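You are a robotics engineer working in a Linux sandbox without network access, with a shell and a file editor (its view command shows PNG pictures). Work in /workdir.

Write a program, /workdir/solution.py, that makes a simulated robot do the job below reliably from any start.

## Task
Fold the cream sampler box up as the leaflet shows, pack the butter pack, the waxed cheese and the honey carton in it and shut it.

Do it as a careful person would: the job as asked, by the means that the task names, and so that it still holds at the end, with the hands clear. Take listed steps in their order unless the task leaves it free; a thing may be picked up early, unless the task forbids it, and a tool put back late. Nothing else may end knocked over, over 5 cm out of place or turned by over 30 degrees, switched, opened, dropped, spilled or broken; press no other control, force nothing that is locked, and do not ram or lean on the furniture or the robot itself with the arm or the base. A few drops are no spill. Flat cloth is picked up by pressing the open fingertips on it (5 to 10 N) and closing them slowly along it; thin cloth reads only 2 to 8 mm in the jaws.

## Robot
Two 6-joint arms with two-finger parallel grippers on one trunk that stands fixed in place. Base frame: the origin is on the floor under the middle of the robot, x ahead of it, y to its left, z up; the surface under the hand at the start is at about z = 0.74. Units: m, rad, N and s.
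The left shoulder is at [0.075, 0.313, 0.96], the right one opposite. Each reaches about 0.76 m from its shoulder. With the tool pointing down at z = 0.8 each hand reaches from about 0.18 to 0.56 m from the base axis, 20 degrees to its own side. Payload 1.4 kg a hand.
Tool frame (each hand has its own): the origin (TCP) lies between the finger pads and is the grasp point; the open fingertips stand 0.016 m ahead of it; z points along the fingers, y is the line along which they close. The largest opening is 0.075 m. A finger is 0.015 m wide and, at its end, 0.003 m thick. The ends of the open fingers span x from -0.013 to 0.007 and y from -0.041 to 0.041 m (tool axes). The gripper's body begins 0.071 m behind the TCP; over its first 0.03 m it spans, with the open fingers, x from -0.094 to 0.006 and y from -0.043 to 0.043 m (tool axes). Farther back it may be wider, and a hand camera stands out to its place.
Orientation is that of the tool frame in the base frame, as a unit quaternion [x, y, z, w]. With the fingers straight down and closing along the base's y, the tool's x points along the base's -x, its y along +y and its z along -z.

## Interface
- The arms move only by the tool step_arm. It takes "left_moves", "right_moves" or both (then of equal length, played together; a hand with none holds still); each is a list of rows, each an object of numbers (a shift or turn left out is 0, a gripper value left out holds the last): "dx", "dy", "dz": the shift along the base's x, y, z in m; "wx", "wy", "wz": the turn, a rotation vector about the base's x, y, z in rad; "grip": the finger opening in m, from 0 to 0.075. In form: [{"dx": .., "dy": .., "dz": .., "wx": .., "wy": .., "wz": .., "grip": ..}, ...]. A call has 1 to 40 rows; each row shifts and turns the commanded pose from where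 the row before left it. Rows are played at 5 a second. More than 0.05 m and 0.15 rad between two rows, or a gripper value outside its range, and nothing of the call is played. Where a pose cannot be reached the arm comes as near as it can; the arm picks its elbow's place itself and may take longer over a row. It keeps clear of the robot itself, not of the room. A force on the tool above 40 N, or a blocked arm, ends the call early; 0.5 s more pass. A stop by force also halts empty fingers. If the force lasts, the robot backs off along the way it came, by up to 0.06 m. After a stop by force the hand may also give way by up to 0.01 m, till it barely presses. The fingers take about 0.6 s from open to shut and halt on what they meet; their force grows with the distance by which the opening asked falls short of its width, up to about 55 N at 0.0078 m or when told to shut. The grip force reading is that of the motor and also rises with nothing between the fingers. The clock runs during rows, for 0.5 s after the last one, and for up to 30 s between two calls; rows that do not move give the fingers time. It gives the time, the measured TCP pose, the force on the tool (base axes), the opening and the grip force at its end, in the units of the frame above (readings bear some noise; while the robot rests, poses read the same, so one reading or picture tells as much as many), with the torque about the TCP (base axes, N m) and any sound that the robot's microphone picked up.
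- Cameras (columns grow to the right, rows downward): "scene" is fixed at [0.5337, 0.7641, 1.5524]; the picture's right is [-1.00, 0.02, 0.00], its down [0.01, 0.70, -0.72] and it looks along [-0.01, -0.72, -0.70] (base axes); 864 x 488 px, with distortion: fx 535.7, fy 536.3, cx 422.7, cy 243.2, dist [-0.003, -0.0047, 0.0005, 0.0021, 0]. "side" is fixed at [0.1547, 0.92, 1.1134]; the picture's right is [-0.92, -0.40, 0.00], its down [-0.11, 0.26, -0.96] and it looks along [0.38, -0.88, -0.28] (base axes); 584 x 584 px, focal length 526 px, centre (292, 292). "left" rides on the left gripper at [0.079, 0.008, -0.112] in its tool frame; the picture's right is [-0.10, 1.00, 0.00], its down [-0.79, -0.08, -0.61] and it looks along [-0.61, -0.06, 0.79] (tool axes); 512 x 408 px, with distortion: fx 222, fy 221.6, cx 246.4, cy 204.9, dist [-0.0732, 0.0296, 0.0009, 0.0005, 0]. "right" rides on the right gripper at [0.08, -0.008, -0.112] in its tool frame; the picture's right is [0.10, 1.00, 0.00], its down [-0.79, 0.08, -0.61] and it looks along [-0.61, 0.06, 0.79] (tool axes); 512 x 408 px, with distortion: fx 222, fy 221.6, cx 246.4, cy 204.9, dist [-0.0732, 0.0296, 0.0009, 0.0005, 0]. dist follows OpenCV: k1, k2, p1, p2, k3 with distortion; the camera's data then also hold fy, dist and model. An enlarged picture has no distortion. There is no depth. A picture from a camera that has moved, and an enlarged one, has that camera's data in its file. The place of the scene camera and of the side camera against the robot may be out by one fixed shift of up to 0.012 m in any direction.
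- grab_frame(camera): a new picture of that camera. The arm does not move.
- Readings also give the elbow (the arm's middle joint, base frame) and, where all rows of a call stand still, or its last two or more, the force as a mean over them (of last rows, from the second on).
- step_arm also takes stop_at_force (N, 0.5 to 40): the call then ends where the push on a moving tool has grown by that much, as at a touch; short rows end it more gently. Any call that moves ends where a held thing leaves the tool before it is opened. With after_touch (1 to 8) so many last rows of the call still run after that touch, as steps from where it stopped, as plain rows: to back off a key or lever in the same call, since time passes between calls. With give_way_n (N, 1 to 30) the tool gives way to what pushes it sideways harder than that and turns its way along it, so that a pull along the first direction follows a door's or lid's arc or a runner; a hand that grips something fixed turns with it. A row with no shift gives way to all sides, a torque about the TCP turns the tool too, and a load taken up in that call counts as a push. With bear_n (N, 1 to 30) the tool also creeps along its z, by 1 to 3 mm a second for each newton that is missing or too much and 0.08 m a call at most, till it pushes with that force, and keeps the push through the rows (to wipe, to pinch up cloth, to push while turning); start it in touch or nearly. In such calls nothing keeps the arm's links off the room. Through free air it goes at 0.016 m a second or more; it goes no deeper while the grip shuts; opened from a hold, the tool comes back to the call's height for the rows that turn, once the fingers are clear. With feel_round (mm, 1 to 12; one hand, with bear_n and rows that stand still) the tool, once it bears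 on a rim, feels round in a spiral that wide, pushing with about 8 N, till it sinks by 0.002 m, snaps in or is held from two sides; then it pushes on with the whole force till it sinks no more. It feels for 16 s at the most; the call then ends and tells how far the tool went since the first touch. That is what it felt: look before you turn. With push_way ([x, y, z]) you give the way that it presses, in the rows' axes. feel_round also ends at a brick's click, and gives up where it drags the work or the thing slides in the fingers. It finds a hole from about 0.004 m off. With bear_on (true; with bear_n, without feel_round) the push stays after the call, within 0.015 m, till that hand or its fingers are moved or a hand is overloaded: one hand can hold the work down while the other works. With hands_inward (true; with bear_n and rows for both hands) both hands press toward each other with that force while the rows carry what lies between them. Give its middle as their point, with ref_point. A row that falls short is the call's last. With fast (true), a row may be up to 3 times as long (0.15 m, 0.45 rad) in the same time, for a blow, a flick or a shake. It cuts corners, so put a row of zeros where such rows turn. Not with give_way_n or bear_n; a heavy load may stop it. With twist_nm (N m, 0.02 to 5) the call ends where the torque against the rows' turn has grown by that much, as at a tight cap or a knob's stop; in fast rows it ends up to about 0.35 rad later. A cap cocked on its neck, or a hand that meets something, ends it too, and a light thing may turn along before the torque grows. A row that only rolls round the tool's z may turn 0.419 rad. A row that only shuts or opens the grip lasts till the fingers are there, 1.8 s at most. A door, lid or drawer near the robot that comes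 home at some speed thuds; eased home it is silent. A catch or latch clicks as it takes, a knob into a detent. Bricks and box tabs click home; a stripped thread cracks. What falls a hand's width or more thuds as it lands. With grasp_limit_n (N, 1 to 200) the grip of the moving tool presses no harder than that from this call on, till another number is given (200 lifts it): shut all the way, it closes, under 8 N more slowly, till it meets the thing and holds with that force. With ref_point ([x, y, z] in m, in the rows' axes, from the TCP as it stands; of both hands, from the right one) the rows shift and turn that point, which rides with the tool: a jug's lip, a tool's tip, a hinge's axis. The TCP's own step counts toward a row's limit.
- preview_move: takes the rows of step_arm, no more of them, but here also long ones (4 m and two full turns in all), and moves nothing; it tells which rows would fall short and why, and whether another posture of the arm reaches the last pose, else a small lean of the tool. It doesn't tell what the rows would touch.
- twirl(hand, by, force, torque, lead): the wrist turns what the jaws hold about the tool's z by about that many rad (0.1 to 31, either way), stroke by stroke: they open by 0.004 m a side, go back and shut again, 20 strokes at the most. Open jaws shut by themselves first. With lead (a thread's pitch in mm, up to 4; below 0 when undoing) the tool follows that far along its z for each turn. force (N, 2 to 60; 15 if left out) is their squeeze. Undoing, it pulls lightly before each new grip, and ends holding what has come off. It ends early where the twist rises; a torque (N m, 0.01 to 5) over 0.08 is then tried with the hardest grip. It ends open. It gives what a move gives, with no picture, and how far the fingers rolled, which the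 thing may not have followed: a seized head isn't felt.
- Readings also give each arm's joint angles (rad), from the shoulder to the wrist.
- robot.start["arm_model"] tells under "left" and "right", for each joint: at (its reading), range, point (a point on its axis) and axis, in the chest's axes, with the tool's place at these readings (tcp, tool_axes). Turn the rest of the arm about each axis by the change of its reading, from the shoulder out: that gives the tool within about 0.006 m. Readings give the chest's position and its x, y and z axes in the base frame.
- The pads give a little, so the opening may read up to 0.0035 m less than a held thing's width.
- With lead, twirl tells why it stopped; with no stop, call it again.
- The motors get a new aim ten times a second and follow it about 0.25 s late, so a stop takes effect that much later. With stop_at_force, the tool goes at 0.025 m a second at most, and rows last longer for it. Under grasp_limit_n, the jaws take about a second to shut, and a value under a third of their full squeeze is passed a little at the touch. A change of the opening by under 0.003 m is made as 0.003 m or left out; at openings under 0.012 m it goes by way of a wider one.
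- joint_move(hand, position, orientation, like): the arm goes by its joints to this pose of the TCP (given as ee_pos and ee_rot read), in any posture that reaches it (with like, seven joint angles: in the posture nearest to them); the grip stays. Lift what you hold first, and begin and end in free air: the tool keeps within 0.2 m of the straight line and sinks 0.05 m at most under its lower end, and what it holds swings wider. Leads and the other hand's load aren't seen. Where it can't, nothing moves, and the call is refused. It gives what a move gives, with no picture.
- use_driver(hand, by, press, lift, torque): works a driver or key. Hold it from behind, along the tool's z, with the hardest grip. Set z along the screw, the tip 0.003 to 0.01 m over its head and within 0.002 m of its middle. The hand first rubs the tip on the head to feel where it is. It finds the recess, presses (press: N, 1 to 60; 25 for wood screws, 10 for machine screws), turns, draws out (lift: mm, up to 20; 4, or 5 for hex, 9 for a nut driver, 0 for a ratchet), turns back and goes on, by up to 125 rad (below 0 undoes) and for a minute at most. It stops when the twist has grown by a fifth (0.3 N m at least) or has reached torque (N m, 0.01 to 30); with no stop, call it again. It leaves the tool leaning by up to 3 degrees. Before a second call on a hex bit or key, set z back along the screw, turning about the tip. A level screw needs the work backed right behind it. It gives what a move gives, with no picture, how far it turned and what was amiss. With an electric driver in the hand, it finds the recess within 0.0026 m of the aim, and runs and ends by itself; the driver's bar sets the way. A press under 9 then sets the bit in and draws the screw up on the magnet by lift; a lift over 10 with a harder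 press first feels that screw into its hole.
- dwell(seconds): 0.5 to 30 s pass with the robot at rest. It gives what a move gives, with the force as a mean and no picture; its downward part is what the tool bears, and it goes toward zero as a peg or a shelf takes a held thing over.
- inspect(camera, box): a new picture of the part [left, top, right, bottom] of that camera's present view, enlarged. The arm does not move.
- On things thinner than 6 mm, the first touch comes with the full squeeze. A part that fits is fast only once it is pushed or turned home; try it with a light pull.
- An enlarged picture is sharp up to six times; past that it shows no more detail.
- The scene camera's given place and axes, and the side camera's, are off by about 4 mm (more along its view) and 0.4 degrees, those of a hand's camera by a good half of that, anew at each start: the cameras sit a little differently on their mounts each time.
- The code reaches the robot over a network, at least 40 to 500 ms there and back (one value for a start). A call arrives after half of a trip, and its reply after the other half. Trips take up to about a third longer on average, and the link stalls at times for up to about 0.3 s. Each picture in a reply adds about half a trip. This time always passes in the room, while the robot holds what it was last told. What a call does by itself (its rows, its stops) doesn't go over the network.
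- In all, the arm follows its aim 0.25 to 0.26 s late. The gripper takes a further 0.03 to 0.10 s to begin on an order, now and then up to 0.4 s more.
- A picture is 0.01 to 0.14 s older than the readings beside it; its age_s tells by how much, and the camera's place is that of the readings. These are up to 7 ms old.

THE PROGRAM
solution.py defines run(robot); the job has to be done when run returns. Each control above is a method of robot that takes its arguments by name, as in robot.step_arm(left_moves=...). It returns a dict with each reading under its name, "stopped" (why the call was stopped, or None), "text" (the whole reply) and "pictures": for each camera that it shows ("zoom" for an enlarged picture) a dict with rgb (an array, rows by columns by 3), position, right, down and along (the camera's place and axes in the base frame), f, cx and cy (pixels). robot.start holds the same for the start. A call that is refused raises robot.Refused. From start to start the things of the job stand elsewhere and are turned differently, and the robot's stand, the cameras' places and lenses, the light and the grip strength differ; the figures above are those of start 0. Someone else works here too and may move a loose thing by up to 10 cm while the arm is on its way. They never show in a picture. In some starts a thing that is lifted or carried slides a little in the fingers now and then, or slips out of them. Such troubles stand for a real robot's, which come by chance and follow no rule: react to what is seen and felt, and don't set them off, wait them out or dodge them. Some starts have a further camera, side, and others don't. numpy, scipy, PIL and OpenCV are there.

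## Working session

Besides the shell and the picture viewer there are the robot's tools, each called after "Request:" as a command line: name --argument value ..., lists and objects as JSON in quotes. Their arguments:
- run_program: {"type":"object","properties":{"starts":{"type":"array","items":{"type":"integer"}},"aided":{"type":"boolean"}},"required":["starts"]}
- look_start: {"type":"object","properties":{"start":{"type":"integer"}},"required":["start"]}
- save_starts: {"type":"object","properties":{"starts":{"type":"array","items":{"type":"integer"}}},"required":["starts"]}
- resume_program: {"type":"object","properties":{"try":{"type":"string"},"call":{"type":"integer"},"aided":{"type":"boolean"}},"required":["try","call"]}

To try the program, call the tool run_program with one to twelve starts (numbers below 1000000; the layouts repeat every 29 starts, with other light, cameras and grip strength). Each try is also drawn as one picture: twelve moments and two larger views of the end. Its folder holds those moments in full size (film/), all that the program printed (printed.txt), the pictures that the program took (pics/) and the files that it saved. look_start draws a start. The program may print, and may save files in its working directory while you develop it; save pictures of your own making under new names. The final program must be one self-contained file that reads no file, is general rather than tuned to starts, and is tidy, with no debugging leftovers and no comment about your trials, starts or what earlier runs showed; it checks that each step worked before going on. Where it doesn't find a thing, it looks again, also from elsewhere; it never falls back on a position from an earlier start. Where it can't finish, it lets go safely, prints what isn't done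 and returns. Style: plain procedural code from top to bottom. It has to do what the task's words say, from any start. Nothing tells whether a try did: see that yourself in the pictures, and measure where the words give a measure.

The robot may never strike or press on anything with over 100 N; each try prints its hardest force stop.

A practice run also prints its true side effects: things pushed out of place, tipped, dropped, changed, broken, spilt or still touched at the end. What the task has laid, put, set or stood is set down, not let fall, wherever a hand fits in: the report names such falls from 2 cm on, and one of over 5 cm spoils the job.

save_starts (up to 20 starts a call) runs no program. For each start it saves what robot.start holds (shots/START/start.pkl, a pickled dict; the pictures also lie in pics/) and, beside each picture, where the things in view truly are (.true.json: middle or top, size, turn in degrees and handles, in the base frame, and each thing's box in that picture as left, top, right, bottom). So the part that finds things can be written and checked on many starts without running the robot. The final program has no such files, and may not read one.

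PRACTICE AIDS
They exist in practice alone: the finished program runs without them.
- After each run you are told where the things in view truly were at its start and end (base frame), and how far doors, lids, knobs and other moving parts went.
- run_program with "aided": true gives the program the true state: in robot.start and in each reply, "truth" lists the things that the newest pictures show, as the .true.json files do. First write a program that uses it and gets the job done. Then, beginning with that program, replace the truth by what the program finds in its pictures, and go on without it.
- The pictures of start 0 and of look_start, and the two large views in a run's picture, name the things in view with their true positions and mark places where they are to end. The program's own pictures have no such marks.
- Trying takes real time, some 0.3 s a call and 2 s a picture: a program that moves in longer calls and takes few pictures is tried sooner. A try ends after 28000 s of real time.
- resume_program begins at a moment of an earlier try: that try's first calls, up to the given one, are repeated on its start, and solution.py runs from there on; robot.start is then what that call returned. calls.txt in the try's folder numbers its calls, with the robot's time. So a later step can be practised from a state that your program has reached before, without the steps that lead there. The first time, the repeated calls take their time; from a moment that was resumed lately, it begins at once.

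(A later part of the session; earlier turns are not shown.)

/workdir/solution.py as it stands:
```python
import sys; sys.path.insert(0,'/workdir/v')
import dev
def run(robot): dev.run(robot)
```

```bash
cd /workdir && for r in 019 020 024 025 029 030; do echo "#$r"; cut -c1-200 runs/${r}*/log.txt; done
```

```text
#019
  seat -8.65702370305641 1.2402640633976114
  seat -11.645414001906204 1.5416804903282122
7 bitten: box[0. 0.] -0 R tip[  -0.9 -103.5   29.9] err[ 1.1 -3.3 -4.2] F[ -2.9 -13.2   5.6] w51 Rs=42
8 rest: box[0. 0.] -0 Rs=17
10 under: box[0. 0.] -0 R tip[  -1.3 -110.9   30. ] err[ 1.3 -1.8 -4.5] F[-1.7 -0.5 -0.5] w70 Rs=18
  tipz 6.9549030477567
11 over: box[-0.  1.] -0 R tip[ -1.  -52.4  46. ] err[1.  9.3 4.5] F[-1.3 -3.8  2.4] w70 Rs=132
12 rest: box[-0.  1.] -0 Rs=73
14 ear 50: box[-0.  1.] -0 R tip[-100.6  -79.    21. ] err[7.4 7.4 3.4] F[-4.6 -4.   0.9] w0 Rfe=30 Rs=94
15 ear 100: box[-0.  1.] -0 R tip[-98.9 -96.7  24.7] err[43.4 31.2  1.7] F[-10.8  -7.2   4. ] w0 Rfe=29 Rs=94
16 ear 160: box[11.   1.2] 5 R tip[ -72.5 -114.4   29.7] err[ 47.1  21.6 -12.1] F[-6.4 -1.2  6.6] w0 Rfe=20 Rs=88
17 ear rest: box[11.   1.2] 5 Rfe=12 Rs=73
19 ear 50: box[11.   1.2] 5 R tip[ 99.  -84.3  20.1] err[-5.8 12.7  4.3] F[ 8.3 -3.2 -1. ] w0 Rbe=12 Rs=98
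20 ear 100: box[9.  2.2] 4 R tip[ 76.  -87.9  23.6] err[-20.5  22.4   2.8] F[9.5 0.2 2.7] w0 Rbe=1 Rs=99 Rfe=12
21 ear 160: box[9.  2.2] 4 R tip[  22.  -105.6   13.1] err[ 3.5 12.8  4.5] F[2.7 1.6 0.3] w0 Rs=95 Rbe=1 Rfe=12
22 ear rest: box[9.  2.2] 4 Rs=73 Rbe=1 Rfe=11
  seat -9.293640613586824 0.1968024040450711
  seat -12.786687476474874 0.49219560770474846
31 bitten: box[-0.1 -1. ] 0 L tip[-2.9 96.1 29.2] err[ 1.9  9.6 -4.6] F[-5.5 10.3  7.5] w51 Ls=51
32 rest: box[-0.1 -1. ] 0 Ls=21
34 under: box[-0.1 -1. ] 0 L tip[  1.  107.3  29.2] err[-1.   5.4 -3.7] F[ 0.1 -0.8 -0.1] w70 Ls=22
  tipz 6.058003636083442
35 over: box[-0.1 -1. ] 0 L tip[ 2.5 58.7 43.4] err[ -2.5 -15.6   7.1] F[0.  6.2 4.6] w70 Ls=130
36 rest: box[-0.1 -1. ] 0 Ls=71
38 ear 50: box[-0.1 -1. ] 0 L tip[-103.9   83.1   19.1] err[ 10.6 -11.5   5.3] F[ 0.7  4.9 -2.1] w0 Lfe=26 Rs=73 Rfe=11 Ls=95 Rbe=1
39 ear 100: box[-0.1 -1. ] 0 L tip[-73.   93.6  21.9] err[ 17.4 -28.    4.5] F[-4.1  6.8  1.1] w0 Lfe=26 Rs=73 Ls=97 Rfe=11 Rbe=1 fw=-2 wt=1
40 ear 160: box[-0.1 -1. ] 0 L tip[-28.4 101.9  20.5] err[ 3.  -9.  -2.9] F[-0.9 -0.3  1.3] w0 Ls=97 Rs=73 Lfe=9 Rfe=11 Rbe=1
41 ear rest: box[-1.1 -1.9] 1 Rs=73 Lfe=9 Rfe=11 Ls=71 Rbe=1
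43 ear 50: box[-1.1 -1.9] 0 L tip[92.  71.4 21.7] err[1.2 0.1 2.7] F[-3.4  1.3  0. ] w0 Lbe=57 Rs=73 Ls=73 Rfe=11 Rbe=1
44 ear 100: box[-1.1 -1.9] 0 L tip[52.8 65.7 23.5] err[ 2.7 -0.2  2.9] F[ 3.6 -0.8 -0.5] w0 Lbe=123 Rs=73 Ls=67 Rfe=11 Rbe=1 Lfe=9
45 ear 160: box[-1.1 -1.9] 0 L tip[22.5 92.3 15.8] err[2.9 0.5 1.8] F[ 0.8 -2.3 -0.1] w0 Lbe=172 Ls=59 Rs=73 Rfe=11 Rbe=1 Lfe=9
46 ear rest: box[-1.1 -1.9] 0 Rs=73 Lbe=93 Rfe=11 Rbe=1 Ls=59 Lfe=9
49 end: box[-1.1 -1.9] 0 Rs=73 Rbe=1 Rfe=11 Ls=59 Lfe=9 Lbe=92
#020
15 pinched: box[ 0. -1.] -0 R tip[  91.8 -104.5   28.3] err[-0.8 -5.7 -0.2] F[ 0.8  0.6 -1. ] w2 Rs=78
16 ear 60: box[ 0. -1.] -0 R tip[ 77.5 -77.4  34.3] err[-0.5 -4.9 -2. ] F[-1.4 -1.3  2. ] w2 Rbe=59 Rs=79
17 ear 150: box[ 2. -2.] 1 R tip[ 41.3 -89.   32.9] err[-2.5 -3.4 -2.4] F[-0.7 -0.5 -0.3] w2 Rbe=149 Rs=79
18 ear rest: box[ 2. -2.] 1 Rbe=79 Rs=73
20 pinched: box[ 4.1 -3.9] 2 R tip[-81.2 -96.4  33.5] err[ -9.8 -13.8  -5.4] F[ 0.6  1.5 -1.7] w2 Rfe=29 Rs=77 Rbe=79
21 ear 60: box[ 4.1 -3.9] 2 R tip[-71.8 -82.6  34.7] err[-5.2  0.3 -2.4] F[-0.7 -1.3  0.2] w2 Rfe=61 Rs=79 Rbe=79
22 ear 150: box[ 0.1 -5. ] -0 R tip[-41.1 -92.5  31.6] err[ 2.3  0.1 -1.1] F[-0.3 -0.4 -1.3] w2 Rfe=148 Rs=78 Rbe=79
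23 ear rest: box[ 0.1 -5. ] -0 Rfe=79 Rs=73 Rbe=79
  seat -9.691492478100812 0.36917101009936726
  seat -12.99926273392947 0.8548493732177809
32 bitten: box[0. 0.] -0 L tip[-1.7 94.9 29.5] err[ 2.  10.6 -4.6] F[-4.4 10.3  6.3] w51 Ls=51
33 rest: box[0. 0.] -0 Ls=22
35 under: box[0. 0.] -0 L tip[ -0.1 107.1  29.3] err[ 0.1  5.5 -3.8] F[-1.8  1.   0.3] w69 Ls=22
  tipz 6.107958347712605
36 over: box[0. 0.] -0 L tip[ 2.1 54.3 46.2] err[ -2.1 -11.2   4.3] F[-0.1  4.6  3.6] w70 Ls=134
37 rest: box[0. 0.] -0 Ls=74
39 pinched: box[0. 0.] -0 L tip[ 92.2 102.4  32.8] err[-1.2  7.8 -4.7] F[ 0.  -0.3  2.3] w2 Lbe=2 Rs=79 Rbe=64 Rfe=79 Ls=79
40 ear 60: box[0. 0.] -1 L tip[77.1 77.2 37.2] err[-0.1  5.1 -4.9] F[ 4.8 -1.8 -0.2] w2 Lbe=60 Rs=79 Rbe=64 Rfe=79 Ls=79
  UNREACH left 0.012 [40.4 90.2 30.9] [ 0.4  0.6  1.9  0.6  1.4 -2.1]
  UNREACH left 0.034 [38.8 92.4 30.5] [ 0.4  0.6  1.9  0.6  1.4 -2.1]
  UNREACH left 0.034 [38.8 92.4 30.5] [ 0.4  0.6  1.9  0.6  1.4 -2.1]
  UNREACH left 0.034 [38.8 92.4 30.5] [ 0.4  0.6  1.9  0.6  1.4 -2.1]
  UNREACH left 0.034 [38.8 92.4 30.5] [ 0.4  0.6  1.9  0.6  1.4 -2.1]
  UNREACH left 0.034 [38.8 92.4 30.5] [ 0.4  0.6  1.9  0.6  1.4 -2.1]
  * left hand out of reach, approached as far as the arm can row 15 (row 15: joint 6 at its end (1 is at the shoulder); short by 0.002 m and 0.052 rad)
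41 ear 150: box[5.9 3.1] -4 L tip[53.2 86.7 38.1] err[-14.4   5.7  -7.5] F[-1.  -1.7  1.4] w2 Lbe=139 Rs=79 Ls=80 Rbe=62 Rfe=79 Lfe=-1
  UNREACH left 0.034 [38.8 92.4 30.5] [ 0.4  0.6  1.9  0.6  1.4 -2.1]
  UNREACH left 0.009 [40.6 89.9 31. ] [ 0.4  0.6  1.9  0.6  1.4 -2.1]
42 ear rest: box[5.9 3.1] -4 Rs=80 Lbe=72 Rbe=62 Rfe=79 Ls=73 Lfe=-1
  UNREACH left 0.024 [-91.  122.3  97. ] [ 0.5 -0.   2.4  0.7  1.4 -2.1]
  UNREACH left 0.022 [-91.  119.3  79.8] [ 0.5  0.   2.4  0.6  1.4 -2.1]
  UNREACH left 0.019 [-91.  116.3  62.6] [ 0.5  0.1  2.5  0.5  1.4 -2.1]
  UNREACH left 0.017 [-91.  113.2  45.3] [ 0.5  0.1  2.5  0.5  1.4 -2.1]
  UNREACH left 0.015 [-91.  110.2  28.1] [ 0.5  0.2  2.5  0.4  1.4 -2.1]
  UNREACH left 0.015 [-91.  110.2  28.1] [ 0.5  0.2  2.5  0.4  1.4 -2.1]
  UNREACH left 0.015 [-91.  110.2  28.1] [ 0.5  0.2  2.5  0.4  1.4 -2.1]
  UNREACH left 0.015 [-91.  110.2  28.1] [ 0.5  0.2  2.5  0.4  1.4 -2.1]
44 pinched: box[6.9 4.1] -5 L tip[-84.7  89.4  36.4] err[-6.3 20.8 -8.3] F[-1.7 -3.7  2.8] w2 Lfe=36 Rs=79 Rbe=62 Rfe=79 Ls=79 Lbe=72
  UNREACH left 0.007 [-90.   99.1  29.3] [ 0.6  0.2  2.5  0.4  1.4 -2.1]
45 ear 60: box[7.9 4.1] -5 L tip[-69.6  70.7  36.2] err[-7.4 11.6 -3.9] F[-0.4  1.2  0.2] w2 Lfe=68 Rs=79 Rbe=61 Rfe=79 Ls=82 Lbe=72
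46 ear 150: box[2.9 5.1] -2 L tip[-23.1  86.7  32.2] err[-15.7   5.7  -1.7] F[ 1.   0.1 -0.8] w2 Lfe=156 Ls=82 Rs=77 Rfe=79 Rbe=60 Lbe=72
47 ear rest: box[2.9 5.1] -2 Rs=77 Lfe=84 Rfe=79 Rbe=60 Ls=75 Lbe=72
50 end: box[2.9 5.1] -2 Rs=73 Rbe=62 Rfe=79 Ls=75 Lfe=84 Lbe=72
#024
  UNREACH right 0.091 [ -36.5 -103.4  117.1] [ 0.5  1.1  0.6  1.5  1.5 -0.9]
  seat -0.3824414026465206 -0.5479533169827633
  seat -2.4533343682278854 -0.4022684640971885
64 bitten: box[-2.9 -4.1] 0 R tip[-92.5  -2.9  44. ] err[-41.3   3.2  -2.8] F[-3.   0.   3.8] w50 iw=15 fw=4 wt=72
65 rest: box[-2.9 -4.1] 0 iw=4 wt=34 fw=1
66 under: box[-2.9 -4.1] 0 R tip[-161.2    1.7    2.9] err[ 1.7 -1.7  2.1] F[-0.7 -1.8 -1.2] w0 iw=4 wt=34 fw=1 Lbe=72 Ls=75 Rbe=58 Lfe=83 Rs=78 Rfe=79
67 up: box[-2.9 -4.1] 0 R tip[-106.9    0.9   84.6] err[-9.5 -0.9 -6.1] F[ 0.  -0.4 -0.5] w0 iw=3 Lbe=72 wt=34 Ls=75 Rbe=58 Lfe=83 Rfe=79 Rs=78
68 up: box[-2.9 -4.1] 0 R tip[-61.3   3.8  96.4] err[-9.2 -3.8 -3.4] F[-0.6 -1.6 -0.5] w0 Lbe=72 Ls=75 Lfe=83 Rbe=58 iw=3 wt=34 Rfe=79 Rs=78
70 roll: box[-2.9 -4.1] 0 R tip[-39.1   6.3  84.6] err[-8.5 -6.3  6.2] F[-0.6  0.9  0.2] w0 Lbe=72 Lfe=83 Ls=75 Rbe=58 Rfe=79 wt=34 Rs=78 iw=3
72 roll: box[-2.9 -4.1] 0 R tip[-29.4   4.4  62.4] err[-1.4 -4.4 13.7] F[ 0.9 -0.4  0.5] w0 Lfe=83 Lbe=72 Ls=75 Rfe=79 Rbe=58 wt=34 Rs=78 iw=3
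74 roll: box[-2.9 -4.1] 0 R tip[-32.    6.7  38.1] err[ 8.5 -6.7 16.9] F[-4.   4.6 -0.1] w0 Lfe=83 Lbe=72 Rfe=79 Ls=75 wt=34 Rbe=58 iw=3 Rs=78
#025
67 pinched: box[0. 0.] 0 R tip[-137.6    1.1   20.1] err[-1.7 -1.1  1.2] F[1.7 1.2 0.4] w2 iw=5 wt=36 fw=3 Ls=75 Rfe=79 Lfe=83 Rs=78
68 up: box[0. 0.] 0 R tip[-124.9    0.1   41.8] err[ 0.8 -0.1 11.6] F[ 0.1 -2.3 -5.1] w2 iw=5 wt=40 fw=20 Ls=75 Rfe=79 Lfe=83 Rs=77
69 up: box[0. 0.] 0 R tip[-100.1   -0.5   66.4] err[5.1 0.5 9. ] F[-2.6  1.9 -4.9] w2 iw=4 wt=34 fw=48 Lfe=83 Rfe=79 Ls=75 Rs=77
70 up: box[0. 0.] 0 R tip[-68.6  -0.2  77.2] err[9.9 0.2 4.2] F[-4.4  2.9 -2.4] w2 iw=2 wt=32 fw=74 Lfe=84 Rfe=85 Ls=74 Rs=77
72 rest: box[0. 0.] 0 R tip[-114.5    2.1  112.1] err[ 0.9 -2.1  3.9] F[ 1.   0.8 -1.4] w30 iw=3 wt=32 Ls=74 fw=35 Lfe=84 Rs=78 Rfe=79
74 roll: box[0. 0.] 0 R tip[-39.5   1.8  83.4] err[-2.3 -1.8  2.9] F[-2.1  1.6  1.1] w0 iw=8 wt=53 fw=79 Ls=74 Lfe=88 Rfe=86 Rs=78
76 roll: box[0. 0.] 0 R tip[-21.2   1.3  64. ] err[-5.3 -1.3 -4.5] F[-0.4  0.3  7. ] w0 iw=15 wt=64 fw=89 Lfe=109 Ls=80 Rfe=104 Rs=82
78 open: box[0. 0.] 0 R tip[-48.8   0.   58.2] err[-7.7 -0.   1.3] F[ 2.3 -1.4  5.3] w60 iw=17 wt=66 fw=92 Lfe=113 Rfe=109 Ls=84 Rs=84
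79 down: box[0. 0.] 0 R tip[-44.4   0.3  46.9] err[-16.1  -0.3 -14.4] F[1.4 0.8 7.2] w46 iw=18 wt=80 fw=90 Lfe=110 Rfe=105 Ls=90 Rs=89
81 down: box[0. 0.] 0 R tip[-58.7   0.   34.8] err[-10.8  -0.  -16.3] F[2.4 0.1 6.4] w17 wt=98 fw=90 iw=56 Lfe=91 Rfe=91 Ls=90 Rs=90
83 shut: box[0. 0.] 0 R tip[-58.    1.1  34.6] err[ -4.5  -1.1 -17.1] F[-2.3  3.1  7.1] w14 wt=97 fw=89 iw=63 Lfe=90 Rfe=90 Ls=90 Rs=90
nger_force: 52.5
right_joint angles: [0.394, 0.691, 0.0, 1.674, 0.761, 1.538, 0.414]
right_elbow: [0.2341, -0.228, 1.1641]
right joints allow a turn about the tool's z of: [1.571, -2.618]
chest position: [-0.0004, 0.0001, 0.9601]
chest axes: [[1.0, 0.0, 0.0004], [0.0, 1.0, 0.0], [-0.0004, 0.0, 1.0]]
84 rest: box[0. 0.] 0 R tip[-66.8   2.7 120.1] err[ 0.3 -2.7  1.4] F[-0.5  1.8 -2.5] w30 iw=31 wt=53 Ls=75 fw=50 Lfe=84 Rs=84 Rfe=82
#029
83 push: box[0. 0.] 0 R tip[-61.6   2.    9.9] err[-0.9 -2.   7.6] F[ 2.5 -1.6 13.9] w8 fw=90 iw=110 wt=71 Ls=88 Rs=88
84 lim 30 ff 28: box[0. 0.] 0 R tip[-61.3   2.1   9.9] err[-1.2 -2.1  7.6] F[ 1.4 -0.6 13.2] w9 fw=90 iw=109 wt=71 Ls=88 Rs=88
{'fw': 89.9, 'iw': 109.4, 'wt': 70.7, 'Lfe': 89.6, 'bw': 0.1, 'Rfe': 89.6, 'Lbe': 71.8, 'Ls': 88.4, 'Rbe': 52.6, 'Rs': 88.3, 'lid': -0.1}
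85 lim 20 ff 22: box[0. 0.] 0 R tip[-61.2   2.1   9.9] err[-1.3 -2.1  7.6] F[ 0.7 -0.4 12.4] w9 fw=90 iw=109 wt=71 Ls=88 Rs=88
{'fw': 89.9, 'iw': 109.2, 'wt': 71.0, 'Lfe': 89.6, 'bw': 0.1, 'Rfe': 89.6, 'Lbe': 71.8, 'Ls': 88.4, 'Rbe': 52.5, 'Rs': 88.4, 'lid': -0.1}
86 lim 14 ff 18: box[0. 0.] 0 R tip[-61.4   2.1   9.8] err[-1.1 -2.1  7.7] F[ 1.7 -0.9 12.4] w9 fw=90 iw=108 wt=72 Ls=88 Rs=88
{'fw': 89.9, 'iw': 108.5, 'wt': 71.6, 'Lfe': 89.6, 'bw': 0.1, 'Rfe': 89.6, 'Lbe': 71.8, 'Ls': 88.4, 'Rbe': 52.5, 'Rs': 88.4, 'lid': -0.1}
87 lim 9 ff 12: box[0. 0.] 0 R tip[-61.2   2.2   9.6] err[-1.3 -2.2  7.9] F[ 0.  -0.8 13.1] w9 fw=90 iw=107 wt=74 Ls=88 Rs=88
{'fw': 89.8, 'iw': 106.7, 'wt': 73.5, 'Lfe': 89.6, 'bw': 0.1, 'Rfe': 89.6, 'Lbe': 71.8, 'Ls': 88.5, 'Rbe': 52.4, 'Rs': 88.5, 'lid': -0.1}
88 lim 5 ff 7: box[0. 0.] 0 R tip[-61.7   1.9   5.1] err[-0.8 -1.9 12.4] F[ 1.9 -0.7  8.4] w10 fw=90 iw=104 wt=76 Ls=89 Rs=89
{'fw': 89.7, 'iw': 104.4, 'wt': 75.8, 'Lfe': 89.6, 'bw': 0.1, 'Rfe': 89.6, 'Lbe': 71.8, 'Ls': 88.6, 'Rbe': 52.3, 'Rs': 88.6, 'lid': -0.1}
90 off: box[0. 0.] 0 R tip[-64.9   3.3 115.8] err[ 2.9 -3.3  4.2] F[ 0.  -2.7 -0.3] w30 wt=76 iw=103 fw=90 Ls=89 Rs=88
91 away: box[0. 0.] 0 iw=103 fw=90 wt=76 Ls=89 Rs=88
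92 unheld: box[0. 0.] 0 wt=76 iw=103 Ls=89 fw=90 Rs=88
93 end: box[0. 0.] 0 wt=76 fw=90 iw=103 Lfe=90 Rfe=90 Rbe=62
#030
91 above: box[0. 0.] 0 R tip[-59.4  -0.1  76.6] err[ 3.4  0.1 -1.6] F[ 0.8 -0.1  0.7] w0 wt=76 iw=103 fw=90 Ls=89 Rs=88
92 press 4: box[0. 0.] 0 R tip[-56.9   0.6  54.9] err[ 2.9 -0.6  0.1] F[-1.4  2.6  2.7] w0 wt=77 iw=102 fw=90 Ls=89 Rs=89
{'wt': 77.3, 'iw': 101.7, 'fw': 89.6, 'bw': 0.1, 'Lbe': 71.8, 'Lfe': 89.6, 'Rfe': 89.6, 'Ls': 88.6, 'Rbe': 52.2, 'Rs': 88.6, 'lid': -0.1}
  TEXT ['heard: click, click']
  * heard click, click
93 press 8: box[0. 0.] 0 R tip[-56.7   0.4  53.9] err[ 2.7 -0.4  1.1] F[-1.3  0.6  7.4] w0 wt=80 iw=99 fw=90 Ls=89 Rs=89
{'wt': 80.5, 'iw': 98.6, 'fw': 89.5, 'bw': 0.1, 'Lbe': 71.8, 'Lfe': 89.6, 'Rfe': 89.6, 'Ls': 88.7, 'Rbe': 52.1, 'Rs': 88.7, 'lid': -0.1}
94 press 12: box[0. 0.] 0 R tip[-57.    0.4  53.4] err[ 3.  -0.4  1.6] F[-0.7  0.1 11. ] w0 wt=80 iw=99 fw=90 Ls=89 Rs=89
{'wt': 80.5, 'iw': 98.6, 'fw': 89.5, 'bw': 0.1, 'Lbe': 71.8, 'Lfe': 89.6, 'Rfe': 89.6, 'Ls': 88.7, 'Rbe': 52.1, 'Rs': 88.7, 'lid': -0.1}
95 press 16: box[0. 0.] 0 R tip[-57.5   0.5  53.1] err[ 3.5 -0.5  1.9] F[-0.8 -1.6 14.9] w0 wt=80 iw=99 fw=90 Ls=89 Rs=89
{'wt': 80.5, 'iw': 98.6, 'fw': 89.5, 'bw': 0.1, 'Lbe': 71.8, 'Lfe': 89.6, 'Rfe': 89.6, 'Ls': 88.7, 'Rbe': 52.1, 'Rs': 88.7, 'lid': -0.1}
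96 press 20: box[0. 0.] 0 R tip[-57.7   0.2  52.2] err[ 3.7 -0.2  2.8] F[ 1.3 -1.3 17.7] w0 wt=82 iw=97 fw=90 Ls=89 Rs=89
{'wt': 82.5, 'iw': 96.6, 'fw': 89.5, 'bw': 0.1, 'Lbe': 71.8, 'Lfe': 89.6, 'Rfe': 89.6, 'Ls': 88.8, 'Rbe': 52.0, 'Rs': 88.8, 'lid': -0.1}
97 press 25: box[0. 0.] 0 R tip[-57.4   0.5  51.6] err[ 3.4 -0.5  3.4] F[ 0.4  0.7 22.6] w0 wt=86 iw=93 fw=90 Ls=89 Rs=89
{'wt': 86.1, 'iw': 93.1, 'fw': 89.6, 'bw': 0.1, 'Lbe': 71.8, 'Lfe': 89.6, 'Rfe': 89.6, 'Ls': 89.0, 'Rbe': 51.9, 'Rs': 89.0, 'lid': -0.1}
98 press 30: box[0. 0.] 0 R tip[-58.9   2.2  49.3] err[ 4.9 -2.2  5.7] F[ 1.  -1.2 27.2] w0 wt=90 iw=89 fw=90 Ls=89 Rs=89
{'wt': 90.3, 'iw': 88.9, 'fw': 89.7, 'bw': 0.1, 'Lbe': 71.8, 'Lfe': 89.6, 'Rfe': 89.6, 'Ls': 89.2, 'Rbe': 51.7, 'Rs': 89.2, 'lid': -0.1}
99 off: box[0. 0.] 0 R tip[-56.2   2.  116.6] err[ 2.2 -2.   3.4] F[-2.1  3.  -1.3] w0 wt=90 iw=89 fw=89 Ls=89 Rs=89
102 end: box[0. 0.] 0 wt=90 fw=89 iw=89 Lfe=90 Rfe=90 Rbe=62
```

```bash
cd /workdir && for r in 020 024 025 028 029 030 055 056 064 065 066; do echo "#$r"; tail -n +2 runs/${r}*/solution.py | cut -c1-260; done; for r in 055 056 065 066; do echo "#$r"; cut -c1-190 runs/${r}*/log.txt; done
```

```text
#020
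from steps import *
def run(robot):
    x=X(robot,(19,12)); x.setframe(); W=x.W; B=x.B
    x.go(left=P(F=[0,0,-12]))
    for f in (1,-1): ear(x,'right',f)
    x.go(right=P(W(0,-170,120),DOWN)); unhold(x,'left'); x.go(left=P(W(0,170,100)))
    x.setframe()
    side(x,'left')
    for f in (1,-1): ear(x,'left',f)
    x.go(left=P(W(0,330,150),DOWN)); unhold(x,'right'); x.go(right=P(W(0,-200,150)))
    x.st('end',[])
    x.zoom('side',W(0,0,20),.15)
#024
from steps import *
def run(robot):
    x=X(robot,(23,57)); x.setframe()
    x.go(right=P(x.W(-150,0,130),DOWN))
    front(x)
    roll(x)
#025
from steps import *
def run(robot):
    x=X(robot,(24,65)); x.setframe()
    raise_front(x)
    roll(x)
#028
from steps import *
def run(robot):
    x=X(robot,(26,84)); x.setframe()
    key=['fw','wt','iw','Ls','Rs','Lfe','Rfe']; h='right'
    for t in x.truth: x.log({k:v for k,v in t.items() if k not in('box',)} if ('wall' in t['name']) else t['name'])
    x.zoom('side',x.W(-60,60,20),.06)
    x.zoom('side',x.W(-60,90,45),.05)
    x.pic('right'); x.pic('left')
    x.go(right=[P(x.W(-58,0,75),g=0),P(),P()]); x.st('above',[h],key)
    for F in (4,8,12,16,20,25):
        r=x.go(right=[P(x.W(-54,0,55),F=-Z*F),P(),P()],v=.007); x.st('press %d'%F,[h],key)
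        if 'lick' in r['text']: x.log(r['text'][:300])
    x.zoom('side',x.W(-60,60,20),.06)
#029
from steps import *
def run(robot):
    x=X(robot,(26,82)); x.setframe()
    key=['fw','wt','iw','Ls','Rs']; h='right'
    x.go(right=[P(F=-Z*18),P(),P()]); x.st('push',[h],key)
    for lim in (30,20,14,9,5):
        r=x.go(right=[P(g=0),P(),P(),P(),P()],grasp_limit_n=lim); x.st('lim %d ff %.0f'%(lim,r['right_finger_force']),[h],key); x.log(x.ang())
    x.zoom('side',x.W(-60,60,20),.06)
    x.go(right=[P(g=.03,F=[0,0,0]),P(),P(),P(x.W(-62,0,120))],df=8,grasp_limit_n=200); x.st('off',[h],key)
    x.go(right=P(x.W(-200,0,150))); x.st('away',[],key); unhold(x,'left'); x.st('unheld',[],key); x.go(left=P(x.W(250,0,150),DOWN)); x.st('end',[]); x.zoom('side',x.W(0,0,30),.12)
#030
from steps import *
def run(robot):
    x=X(robot,(29,90)); x.setframe()
    key=['fw','wt','iw','Ls','Rs']; h='right'
    x.go(right=[P(x.W(-56,0,75),g=0),P(),P()]); x.st('above',[h],key)
    for F in (4,8,12,16,20,25,30):
        r=x.go(right=[P(x.W(-54,0,55),F=-Z*F),P(),P()],v=.007); x.st('press %d'%F,[h],key); x.log(x.ang())
    x.go(right=[P(F=[0,0,0]),P(x.W(-54,0,120))],df=8); x.st('off',[h],key)
    x.go(right=P(x.W(-200,0,150))); unhold(x,'left'); x.go(left=P(x.W(250,0,150),DOWN)); x.st('end',[]); x.zoom('side',x.W(-60,0,20),.12);x.zoom('side',x.W(-60,-55,5),.04)
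#055
from s2 import *
def run(robot):
    x=X(robot,(39,105)); x.setframe()
    x.sync('left',x.W(100,170,130),DOWN); x.sync('right',x.W(100,-170,130),DOWN)
    for h in H: pliers(x,h)
    def toB():
        x.go(left=P(np.array([.3,.35,.95]),DOWN))
        carry_box(x,'right',x.W(-25,-101.5,26),x.B@DOWN,np.array([.37,-.05,.74]),90-np.degrees(np.arctan2(x.B[1,0],x.B[0,0])))
    toB()
    set_lid(x,55)
    fold(x,'left',x.W(240,0,0),x.B@[1,0,0],.0415,x.W(170,0,0),6.5,25)
    x.go(left=P(np.array([.3,.35,.95]),DOWN))
    carry_box(x,'right',x.W(-25,-101.5,26),x.B@DOWN,np.array([.29,0,.74]),-89)
    for h in H:
        s=sg(h); fold(x,h,x.W(190,s*97.3,0),x.B@[0,s,0],.042,x.W(172,-s*35,0),6,15)
    toB(); x.st('end',[])
    close(x)
#056
from s2 import *
def run(robot):
    x=X(robot,(55,168)); x.setframe()
    x.go(right=P(np.array([.35,-.3,.9]),DOWN))
    pack(x,'left','butter',0,False,0,12); pack(x,'left','waxed',60,True,-8,12)
    x.go(left=P(np.array([.35,.3,.9])))
    pack(x,'right','honey',-59,True,8,20)
    close(x)
#064
from s2 import *
def run(robot):
    x=X(robot,(61,192)); x.setframe()
    tuck(x)
#065
from s2 import *
def run(robot):
    x=X(robot,(61,192)); x.setframe()
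    tuck(x)
#066
from s2 import *
def run(robot):
    x=X(robot,(65,205)); x.setframe()
    press(x)
#055
sync left [ 0.  -0.1 -0.2  0.  -0.2 -0.2] []
sync right [ 0.  -0.5  0.5 -0.3  0.1  0. ] []
111 pushed: box[0. 0.] 0 L tip[17.5 90.8 20.7] err[10.5 -3.8  1.3] F[ 0.9 -1.1  0.1] w52 Lbe=157 Ls=89 Rs=89 Rbe=62
112 shut: box[4. 0.] -2 tilt2 L tip[25.6 87.1 22.2] err[-3.6 11.9 -0.2] F[ 1.2 -3.  -0.6] w9 Lbe=172 Ls=91 Rs=89 Rbe=62
113 rest: box[3. 0.] -2 L tip[ 67.4  86.7 116.9] err[2.6 0.3 3.1] F[-0.7  0.7 -1.1] w51 Rs=89 Rbe=62 Lbe=96 Ls=91
118 pushed: box[0. 0.] 0 R tip[ 15.2 -91.5  21.1] err[12.8  4.5  0.9] F[ 1.5  1.1 -1.3] w52 Rs=89 Rbe=148 Ls=90 Lbe=96
119 shut: box[0. 0.] 0 R tip[ 16.5 -95.4  20.6] err[ 5.5 -3.6  1.4] F[1.  2.3 0.1] w10 Rs=90 Rbe=172 Ls=90 Lbe=96
120 rest: box[0. 0.] 0 R tip[ 68.4 -86.5 116.7] err[ 1.6 -0.5  3.3] F[-0.3 -1.  -0.9] w52 Ls=90 Lbe=96 Rbe=96 Rs=90
box [370. -56. 740.] 89.00000000000001 [ 0. -6.  0.]
126 lifted: box[1. 0.] 0 tilt6 bw=-1
128 down: box[-4.  -2.1] 0 tilt1 L tip[257.9  -0.2  32.4] err[-1.3  0.2  1.1] F[ 2.3 -2.7 -1.4] w0 R tip[-64.4  -0.4  36.9] err[ 1.4  0.4 -1.9] F[-2.2  4.4  7.9] w9 fl=1 lid=7
129 top: box[-4.  -2.1] 0 tilt1 L tip[178.2  -0.7 155.9] err[-1.   0.7  2.2] F[ 1.3 -1.  -0.8] w0 R tip[-63.9  -0.   37. ] err[ 0.9  0.  -2. ] F[-0.8  2.7  6.3] w9 fl=3 lid=13
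131 rest: box[-4.  -2.1] 0 fl=1 bw=15
132 free: box[0. 0.] 0 fl=1
136 held: box[1. 0.] 0 tilt14 L tip[272.4   0.2   4.1] err[-3.9 -0.2  2.9] F[ 1.1 -0.8 -0.6] w0 R tip[163.1   2.2   0.6] err[ 6.9 -2.2  2.4] F[ 0.9 -0.8 20.8] w0 fl=25 bw=14
138 across: box[1. 0.] 0 tilt14 L tip[214.1   1.8  31. ] err[ 5.9 -1.8 -3. ] F[ 3.7 -0.5  1. ] w0 fl=136 bw=14
140 rest: box[1. 0.] 0 tilt14 bw=14 fl=97
141 free: box[-1. -0.] 0 fl=97 bw=14
box [299.  -2. 740.] 0.0 [ 9. -2.  0.]
149 held: box[ 0. -1.] 1 tilt13 L tip[190.5 128.9   6.8] err[-0.5 -2.6  0.2] F[0.  0.4 0.5] w0 R tip[169.1 -36.8  -0.5] err[2.9 1.8 3.5] F[-2.1 -0.5 18.9] w0 Lw=23 Rw=2 fl=97 bw=13
151 across: box[ 0. -1.] 1 tilt13 L tip[189.1  70.6  30.4] err[ 0.9  6.7 -2.4] F[2.1 3.5 0.3] w0 Lw=140 Rw=2 fl=97 bw=13
153 rest: box[ 0. -1.] 1 tilt13 Rw=2 Lw=98 fl=97 bw=13
154 free: box[-2. -1.] 1 Lw=98 fl=96 Rw=2 bw=13
159 held: box[1. 2.] -1 tilt13 L tip[170.8  35.4   1.3] err[ 1.2 -0.4  1.7] F[-0.6 -1.  18.3] w0 R tip[ 189.1 -131.4    2.4] err[0.9 5.1 4.6] F[-0.7 -1.  -1.3] w0 Rw=17 Lw=98 fl=96 bw=13
161 across: box[1. 2.] -1 tilt13 R tip[188.3 -65.9  35.5] err[  1.7 -11.4  -7.5] F[-4.2 -3.2  1.2] w0 Rw=128 Lw=98 fl=96 bw=13
163 rest: box[1. 2.] -1 tilt13 Lw=98 Rw=97 fl=96 bw=13
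164 free: box[-1.  2.] -1 Rw=97 Lw=98 fl=96 bw=13
box [371. -59. 740.] 89.00000000000001 [ 1. -9.  0.]
168 end: box[0. 0.] 0 Rs=89 wt=88 Rbe=95 iw=91 fw=89 bw=13 Lfe=90 Rw=97 Lbe=95 Ls=89 lid=-1
171 (50, 0, 70, 1): box[-2. -0.] 0 tilt1 L tip[138.1  -2.5  95.7] err[-1.4  2.5 -3.2] F[ 1.9 -1.7 -1.2] w0 lid=10 fl=96 Rw=97 Lw=98 bw=43
172 (90, 25, 70, 3): box[-2. -0.] 0 tilt1 L tip[ 33.2   0.4 117.5] err[-3.6 -0.4 -0. ] F[3.3 0.9 1.2] w0 lid=25 fl=96 bw=91 Rw=97 Lw=98 Rbe=95 Lbe=95
176 (90, 42): box[-130.1    3.7] -3 L tip[  7.6   0.6 109.5] err[ 4.3 -0.6 -2.7] F[ 1.7  2.  -0.5] w0 R tip[-83.5  14.   19.1] err[ 21.5 -14.   34.9] F[-0.5  0.1  1. ] w0 lid=9 fl=96 bw=48 L
178 (90, 65): box[-150.1    5.4] -3 L tip[-9.5  0.  85.6] err[ 3.9 -0.  -0.5] F[1.7 1.1 0.5] w0 R tip[-83.5  14.   19.1] err[ 21.5 -14.   34.9] F[-0.   0.6  0.1] w0 lid=10 bw=49 Lbe=95 fl=96
180 (90, 78): box[-157.1    5.3] -3 L tip[-13.4   0.5  70.5] err[ 2.  -0.5 -0.2] F[ 2.  -0.7  0.8] w0 R tip[-83.5  14.1  19.1] err[ 21.5 -14.1  34.9] F[-0.   0.5  1.1] w0 bw=48 lid=9 Lbe=95 
182 (90, 93): box[-172.1    6. ] -4 L tip[-14.   -1.3  57.6] err[ 0.5  1.3 -5.5] F[0.8 0.8 2.3] w0 R tip[-84.8  13.7  18.3] err[ 22.8 -13.7  35.7] F[-0.3  0.1  1.5] w0 bw=40 lid=11 Lbe=95 fl
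184 press: box[-193.1    6.6] -2 tilt8 L tip[ 6.4  7.6 17.4] err[-20.   -7.6  34.8] F[ 1.8 -2.3  1.9] w0 bw=31 lid=11 Lbe=95 fl=117 Rbe=95 Lw=97 Rw=97
185 free: box[-195.2    7.6] -2 fl=98 lid=7 bw=33 Rbe=95 Lbe=95 Rw=97 Lw=97
187 later: box[-195.2    7.6] -2 fl=98 lid=7 bw=33 Rbe=95 Lbe=95 Rw=97 Lw=97
#056
butter -85.0 -91.0
172 grip: box[0. 0.] 0 L tip[446.5  23.   13.8] err[-0.8 -0.2 -1.8] F[ 0.3  0.1 -0.2] w46 
  UNREACH left 0.303 [-12.    7.  140.5] [ 0.9  1.   0.6  1.5  1.5 -0.8]
  w -1.6 [ 7.  -0.9 64. ] [-10.9   7.6  62.3]
  at [ 6.  -1.9 19. ] 86.0
waxed 0 -1.0
178 grip: box[0. 0.] 0 L tip[430.5 -97.4  15. ] err[-0.7  0.9 -3. ] F[0.6 0.2 0.8] w54 
  w -2.0 [ 2.9 62.1 65. ] [-13.1  69.   68.1]
  at [ 1. 57. 19.] -123.0
honey -9.0 -1.0
185 grip: box[0. 0.] 0 R tip[-258.5 -127.3   10.3] err[-0.3 -0.2  1.7] F[0.5 0.2 0.1] w54 
  w -0.2 [ -1. -60.  70.] [  3.1 -59.   66.3]
  at [ -2. -57.  19.] 89.0
191 (50, 0, 70, 1): box[-1. -0.] 0 L tip[140.2  -0.4  94.6] err[-3.5  0.4 -2.1] F[ 1.2 -0.2 -1.1] w0 lid=10 fl=96 Rw=97 Lw=98 bw=43
192 (90, 25, 70, 3): box[-1. -0.] 0 L tip[ 35.9  -0.5 116.3] err[-6.3  0.5  1.3] F[ 3.6 -0.   0.4] w0 lid=25 fl=96 bw=91 Rw=97 Lw=98 Rbe=95 Lbe=95
195 stop: box[-1. -0.] 0 L tip[ 44.9  -1.1 117.3] err[-1.5  1.1  3.1] F[ 1.   0.2 -0.3] w0 R tip[-83.5   1.5  -2.3] err[ 5.5 -1.5  2.3] F[-0.6  0.3 11.4] w0 lid=17 fl=96 bw=91 Rw=97 Lw=98 Rb
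196 (90, 42): box[-16.   -0.3] -1 L tip[ 13.1   0.3 111.8] err[-1.2 -0.3 -5. ] F[2.6 1.2 1.1] w0 lid=32 fl=96 bw=91 Rw=97 Lw=98 Rbe=95 Lbe=95
198 (90, 65): box[-16.   -0.3] -1 L tip[-8.  -0.2 92.7] err[ 2.3  0.2 -7.6] F[3.7 1.5 2.2] w0 lid=58 fl=96 bw=91 Rw=97 Lw=98 Rbe=95 Lbe=95
200 (90, 78): box[-16.   -0.3] -1 L tip[-13.2  -0.3  82.5] err[  1.9   0.3 -12.3] F[3.1 1.5 4.3] w0 lid=69 fl=96 bw=91 Rw=97 Rbe=95 Lw=98 Lbe=95
202 (90, 93): box[-16.   -0.3] -1 L tip[-13.2  -0.5  80.6] err[ -0.4   0.5 -28.5] F[ 6.3  3.  10.7] w0 lid=69 fl=96 bw=91 Rw=97 Rbe=95 Lbe=95 Lw=98
204 press: box[-16.   -0.3] -1 L tip[-13.4   0.6  77.9] err[ -0.2  -0.6 -25.7] F[ 7.9  1.9 20. ] w0 lid=69 fl=96 bw=91 Rw=97 Rbe=95 Lbe=95 Lw=98
205 free: box[-17.   -0.3] -1 fl=96 lid=38 Lw=97 Rw=97 bw=52 Lbe=95 Rbe=95
207 later: box[-17.   -0.3] -1 fl=96 lid=37 Lw=97 Rw=97 bw=49 Lbe=95 Rbe=95
#065
194 47: box[0. 0.] 0 L tip[ 43.7   0.7 119.3] err[ 1.7 -0.6  1.1] F[-1.  -0.3  0. ] w0 R tip[-26.8  -0.5 126.2] err[-2.4  0.5  1.3] F[ 1.2 -0.6  1. ] w40 fl=71 lid=46 bw=91 Rw=97 Lw=98
196 fence: box[0. 0.] 0 L tip[93.   0.4 24.9] err[-4.6 -0.4 -3.4] F[ 0.1 -0.2 17.8] w69 R tip[-26.8  -0.6 126.2] err[-2.4  0.6  1.3] F[ 0.9 -1.9  1.2] w40 fl=71 bw=91 lid=46 Lw=98 Rw=97
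198 (60, 92, 27, 2.8, 3): box[0. 0.] 0 R tip[-21.5  -0.1  94.1] err[-0.7  0.1 -3.3] F[-2.5 -1.2  2.4] w57 fl=87 bw=89 lid=59 Lw=98 Rw=97
199 (65, 106, 25, 3.8, 3): box[0. 0.] 0 R tip[-14.4   0.   85.1] err[-0.9 -0.  -5.1] F[-5.3  1.7  3.6] w60 fl=101 lid=63 bw=89 Lw=98 Rw=97
200 (70, 108, 23, 4.3, 3.5): box[0. 0.] 0 R tip[-8.2  0.  75.3] err[-3.5 -0.  -3.6] F[-5.9  1.5  3.9] w70 lid=66 fl=107 bw=89 Lw=98 Rw=97
201 (76, 104, 18, 4.3, 4): box[0. 0.] 0 R tip[-7.2 -0.1 72.6] err[-7.   0.1 -8.3] F[-3.8 -0.1  6.1] w70 lid=68 fl=111 bw=89 Lw=98 Rw=97
202 (82, 98, 10, 2.5, 5): box[0. 0.] 0 R tip[-10.1  -0.2  67.3] err[-8.4  0.2 -7.5] F[-2.  -1.2  7.7] w70 lid=73 fl=110 bw=89 Lw=98 Rw=97
203 (90, 90, 0, 0, 14): box[0. 0.] 0 R tip[-13.4   0.2  59.9] err[-8.8 -0.2 -7.1] F[-3.   0.9 15.5] w72 lid=79 fl=106 bw=89 Lw=98 Rw=97
205 up: box[0. 0.] 0 bw=89 lid=75 fl=98 Rw=97 Lw=98
206 free: box[-13.    0.8] 0 fl=62 lid=46 Lw=98 Rw=97 bw=67
208 later: box[-13.    0.8] 0 fl=62 lid=46 Lw=97 Rw=97 bw=66
#066
207 4: box[0. 0.] 0 R tip[-38.9  -0.2  52.7] err[-1.1  0.2  2.3] F[ 0.2 -0.5  2.2] w0 fl=89 bw=90 lid=91 Rbe=95 Lbe=95 Lw=98 Rw=97
208 12: box[0. 0.] 0 R tip[-40.6  -0.2  47.3] err[0.6 0.2 7.7] F[ 1.2 -0.9  6.7] w0 fl=88 bw=91 lid=92 Rbe=96 Lbe=96 Lw=98 Rw=97
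209 25: box[0. 0.] 0 R tip[-41.1   0.3  45.3] err[ 1.1 -0.3  9.7] F[ 1.7 -1.3 19.6] w0 fl=88 bw=91 lid=92 Rbe=96 Lbe=96 Lw=98 Rw=97
211 up: box[0. 0.] 0 bw=89 Rbe=94 Lbe=95 lid=94 Rw=97 Lw=98 fl=86
212 free: box[-1. -0.] 0 fl=85 lid=95 Lw=98 Rw=97 bw=88 Lbe=92
214 later: box[-1. -0.] 0 fl=85 lid=95 Lw=98 Rw=97 bw=88 Lbe=92
```

View /workdir/start0/pics/000_scene.png

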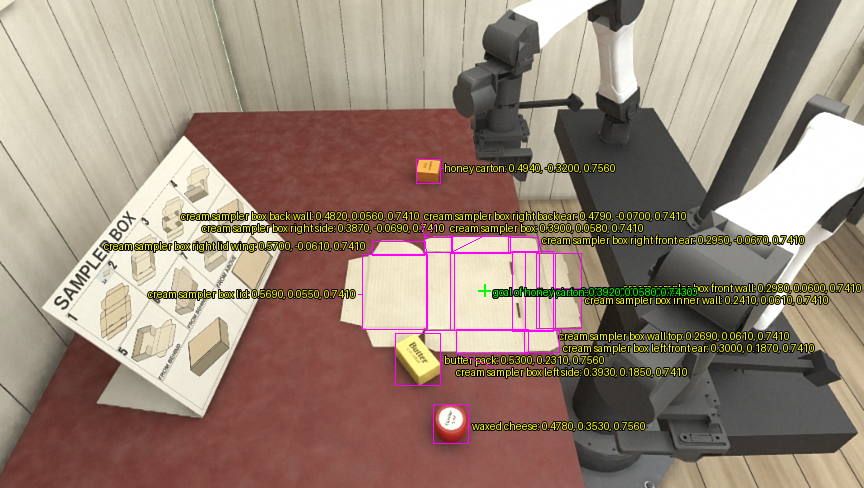

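```bash
cd /workdir && for r in 021 023 026 059 061; do echo "#$r"; tail -n +2 runs/${r}*/solution.py | cut -c1-260; done; for r in 026 059 061; do echo "#$r"; cut -c1-170 runs/${r}*/log.txt | head -24; done; python - <<'E'
import pickle
s=pickle.load(open('/workdir/shots/0/start.pkl','rb'))
print(s['arm_model']['left']['range'])
E
```

```text
#021
from steps import *
def run(robot):
    x=X(robot,(20,50)); x.setframe()
    move_item(x,'left',np.array([.53,.231]),-57,np.array([.36,.38]),-90)
    turn_box(x,'left',np.array([.40,-.07,.74]),93)
    front(x)
    roll(x)
#023
from steps import *
def run(robot):
    x=X(robot,(22,55)); x.setframe()
    turn_box(x,'right',np.array([.39,-.07,.74]),93)
    x.go(right=P(x.W(-150,0,130),DOWN))
    front(x)
    roll(x)
#026
from steps import *
def run(robot):
    x=X(robot,(25,78)); x.setframe()
    lock(x)
    x.go(right=P(x.W(-200,0,150))); unhold(x,'left'); x.go(left=P(x.W(250,0,150),DOWN)); x.st('end',[]); x.zoom('side',x.W(0,0,30),.12); x.zoom('scene',x.W(0,0,30),.2)
#059
from s2 import *
def run(robot):
    x=X(robot,(55,132)); x.setframe()
    def toB():
        x.go(left=P(np.array([.3,.35,.95]),DOWN))
        carry_box(x,'right',x.W(-25,-101.5,26),x.B@DOWN,np.array([.37,-.05,.74]),90-np.degrees(np.arctan2(x.B[1,0],x.B[0,0])))
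    fold(x,'left',x.W(240,0,0),x.B@[1,0,0],.0415,x.W(170,0,0),6.5,25)
    x.go(left=P(np.array([.3,.35,.95]),DOWN))
    carry_box(x,'right',x.W(-25,-101.5,26),x.B@DOWN,np.array([.29,0,.74]),-89)
    for h in H:
        s=sg(h); fold(x,h,x.W(190,s*97.3,0),x.B@[0,s,0],.042,x.W(172,-s*35,0),6,15)
    toB(); x.st('end',[])
    x.go(right=P(np.array([.35,-.3,.9]),DOWN))
    pack(x,'left','butter',0,False,0,12); pack(x,'left','waxed',60,True,-8,12)
    x.go(left=P(np.array([.35,.3,.9])))
    pack(x,'right','honey',-59,True,8,20)
    close(x); tuck(x)
#061
from s2 import *
def run(robot):
    x=X(robot,(59,190)); x.setframe()
    tuck(x)
#026
79 down: box[0. 0.] 0 R tip[-44.5   0.9  41.5] err[-6.5 -0.9 -2.6] F[ 0.8  0.3 11.7] w50 wt=67 iw=38 fw=91 Lfe=110 Rfe=106 Ls=91 Rs=89
80 down: box[0. 0.] 0 R tip[-50.7   1.9  10.3] err[-3.6 -1.9 13.9] F[-0.1  3.7  4.4] w32 iw=54 fw=90 wt=97 Lfe=91 Rfe=90 Ls=90 Rs=90
81 down: box[0. 0.] 0 R tip[-55.7   2.2  11. ] err[-3.2 -2.2  7.8] F[ 0.5 -1.7  3.7] w20 iw=83 fw=89 wt=83 Lfe=90 Rfe=90 Ls=89 Rs=89
82 shut: box[0. 0.] 0 R tip[-61.1   1.9  11.3] err[-1.4 -1.9  6.2] F[ 2.5 -3.2  1.7] w8 fw=90 iw=110 wt=70 Lfe=90 Rfe=90 Ls=88 Rs=88
0.2229, 1.1539]
right joints allow a turn about the tool's z of: [1.571, -2.618]
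chest position: [-0.0003, 0.0002, 0.9601]
chest axes: [[1.0, 0.0, 0.0002], [0.0, 1.0, -0.0001], [-0.0002, 0.0001, 1.0]]
84 rest: box[0. 0.] 0 R tip[-65.1   1.7 116.5] err[-1.4 -1.7  5. ] F[-0.8  2.3 -1.6] w30 wt=70 iw=109 fw=90 Ls=88 Lfe=90 Rs=88 Rfe=90
88 end: box[0. 0.] 0 wt=48 iw=59 fw=50 Lfe=84 Rfe=82 Rbe=62
#059
136 held: box[1. 0.] 0 tilt14 L tip[272.6   0.1   4. ] err[-4.1 -0.1  3. ] F[ 1.2 -0.9 -1.2] w0 R tip[164.4   1.9   1.7] err[ 5.6 -1.9  1.3] F[-3.2 -0.8 22. ] w0 fl=24 bw
137 across: box[1. 0.] 0 tilt14 L tip[231.7   0.7  37.3] err[ 6.3 -0.7 -4.3] F[ 5.  -0.8 -0.2] w0 fl=106 bw=14
138 rest: box[1. 0.] 0 tilt14 fl=52 bw=14
139 free: box[-1. -0.] 0 fl=52 bw=14
box [292.  -1. 740.] 1.0 [ 2. -1.  0.]
147 held: box[ 0.9 -3. ] 0 tilt13 L tip[189.7 126.9   7. ] err[ 0.3 -0.6 -0. ] F[0.1 0.2 0.4] w0 R tip[169.7 -37.3  -0.2] err[2.3 2.3 3.2] F[ 3.   1.7 19.2] w0 Lw=23 Rw=2
149 across: box[ 0.9 -3. ] 0 tilt13 L tip[188.   71.7  30.8] err[ 2.   5.6 -2.8] F[0.1 4.2 0.7] w0 Lw=135 Rw=2 bw=13 fl=52
151 rest: box[ 0.9 -3. ] 0 tilt13 Rw=2 Lw=98 bw=13 fl=52
152 free: box[-1.1 -3. ] 0 Lw=98 Rw=2 bw=13 fl=52
157 held: box[1. 2.] 0 tilt13 L tip[169.   36.5   0.8] err[ 3.  -1.5  2.2] F[ 3.  -2.6 22.4] w0 R tip[ 190.1 -130.2    0.5] err[-0.1  3.9  6.5] F[ 0.5 -0.4 -1.4] w0 Rw=12
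159 across: box[1. 2.] 0 tilt13 R tip[189.  -66.1  37. ] err[  1.  -11.2  -9. ] F[-1.1 -3.2  0.2] w0 Rw=124 Lw=98 bw=13 fl=52
161 rest: box[1. 2.] 0 tilt13 Lw=98 Rw=97 bw=13 fl=52
162 free: box[-1.  2.] 0 Rw=97 Lw=98 bw=13 fl=52
box [373. -56. 740.] 89.00000000000001 [ 3. -6.  0.]
166 end: box[0. 0.] 0 Rs=89 wt=88 Rbe=95 iw=91 fw=89 bw=13 Lfe=90 Rw=97 Lbe=95 Ls=89 fl=52
butter -85.0 -91.0
170 grip: box[0. 0.] 0 L tip[440.9  25.   12.5] err[ 1.7 -0.3 -0.5] F[-0.4  0.4  0.4] w47 
  UNREACH left 0.269 [-12.    7.  140.5] [ 0.9  1.   0.6  1.5  1.5 -0.8]
  w -2.0 [ 6.  -0.9 67. ] [-12.4   6.7  67.2]
  at [ 5.  -0.9 19. ] 85.0
waxed 0 -1.0
176 grip: box[0. 0.] 0 L tip[426.3 -91.7  13.6] err[ 0.4 -2.9 -1.6] F[ 0.1  0.3 -0.5] w54 
  w -0.4 [ 4.  58.1 65. ] [-11.4  68.7  65.8]
  at [ 2. 55. 19.] -125.0
#061
192 above: box[-2. -0.] 0 L tip[ 41.6   0.7 119.2] err[ 1.8 -0.7  1.2] F[ 1.5 -0.9  0.4] w0 R tip[  7.1   0.2 197.2] err[-0.3 -0.2 -0.9] F[-1.3  2.  -0.8] w0 lid=19 fl=52
193 50: box[0. 0.] 0 L tip[ 43.6   0.9 119.2] err[ 1.8 -0.8  1.2] F[ 0.4 -1.2 -0.9] w0 R tip[-51.5  -0.6 122.9] err[-2.1  0.6 -0.2] F[ 0.4 -1.   1.7] w0 fl=67 lid=47 bw=9
196 fence: box[0. 0.] 0 L tip[69.   0.8  0.3] err[-6.  -0.8 -0.3] F[ 1.7  4.4 15.6] w0 R tip[-51.6  -0.5 122.6] err[-2.   0.5  0.1] F[-0.4 -0.9  1.6] w0 bw=91 fl=67 lid=4
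198 (60, 95, 4.6, 2.3): box[0. 0.] 0 L tip[68.1  2.   0.7] err[-5.1 -2.  -0.7] F[ 0.2  1.4 14.8] w0 R tip[-41.9   0.7  95.2] err[-7.4 -0.7 -5.4] F[-2.3 -0.1  2. ] w0 bw=9
200 (66, 110, 7.5, 2.5): box[0. 0.] 0 L tip[68.1  2.   0.7] err[-5.1 -2.  -0.7] F[ 0.6  1.3 15.1] w0 R tip[-27.    2.1  81.1] err[-15.5  -2.1  -6.3] F[-0.4 -0.6  2. ] w0 
202 (76, 108, 7, 4): box[0. 0.] 0 L tip[68.1  2.   0.7] err[-5.1 -2.  -0.7] F[ 0.5  0.9 13.9] w0 R tip[-32.4   5.7  56.3] err[-13.7  -5.7  -2.1] F[ 0.1 -0.7  0.9] w0 bw=9
204 off: box[-3.  -0.1] 0 bw=88 fl=56 lid=32
205 92: box[-3.  -0.1] 0 R tip[-51.7   1.2  40.7] err[11.7 -1.2 14.3] F[ 0.9 -0.4  5.4] w0 bw=87 fl=79 lid=42 Lw=98
207 up: box[-3.  -0.1] 0 bw=88 fl=56 lid=34 Lw=98 Rw=97
208 free: box[-3.  -0.1] -1 fl=56 lid=25 Lw=98 Rw=97 bw=48
210 later: box[-3.  -0.1] -1 fl=56 lid=25 Lw=98 Rw=97 bw=48
[[-2.58309, 3.01942], [-1.53589, 2.05949], [0.0, 0.0], [0.03491, 3.05433], [-1.53589, 1.53589], [0.03491, 3.10669], [-2.05949, 2.05949]]
```

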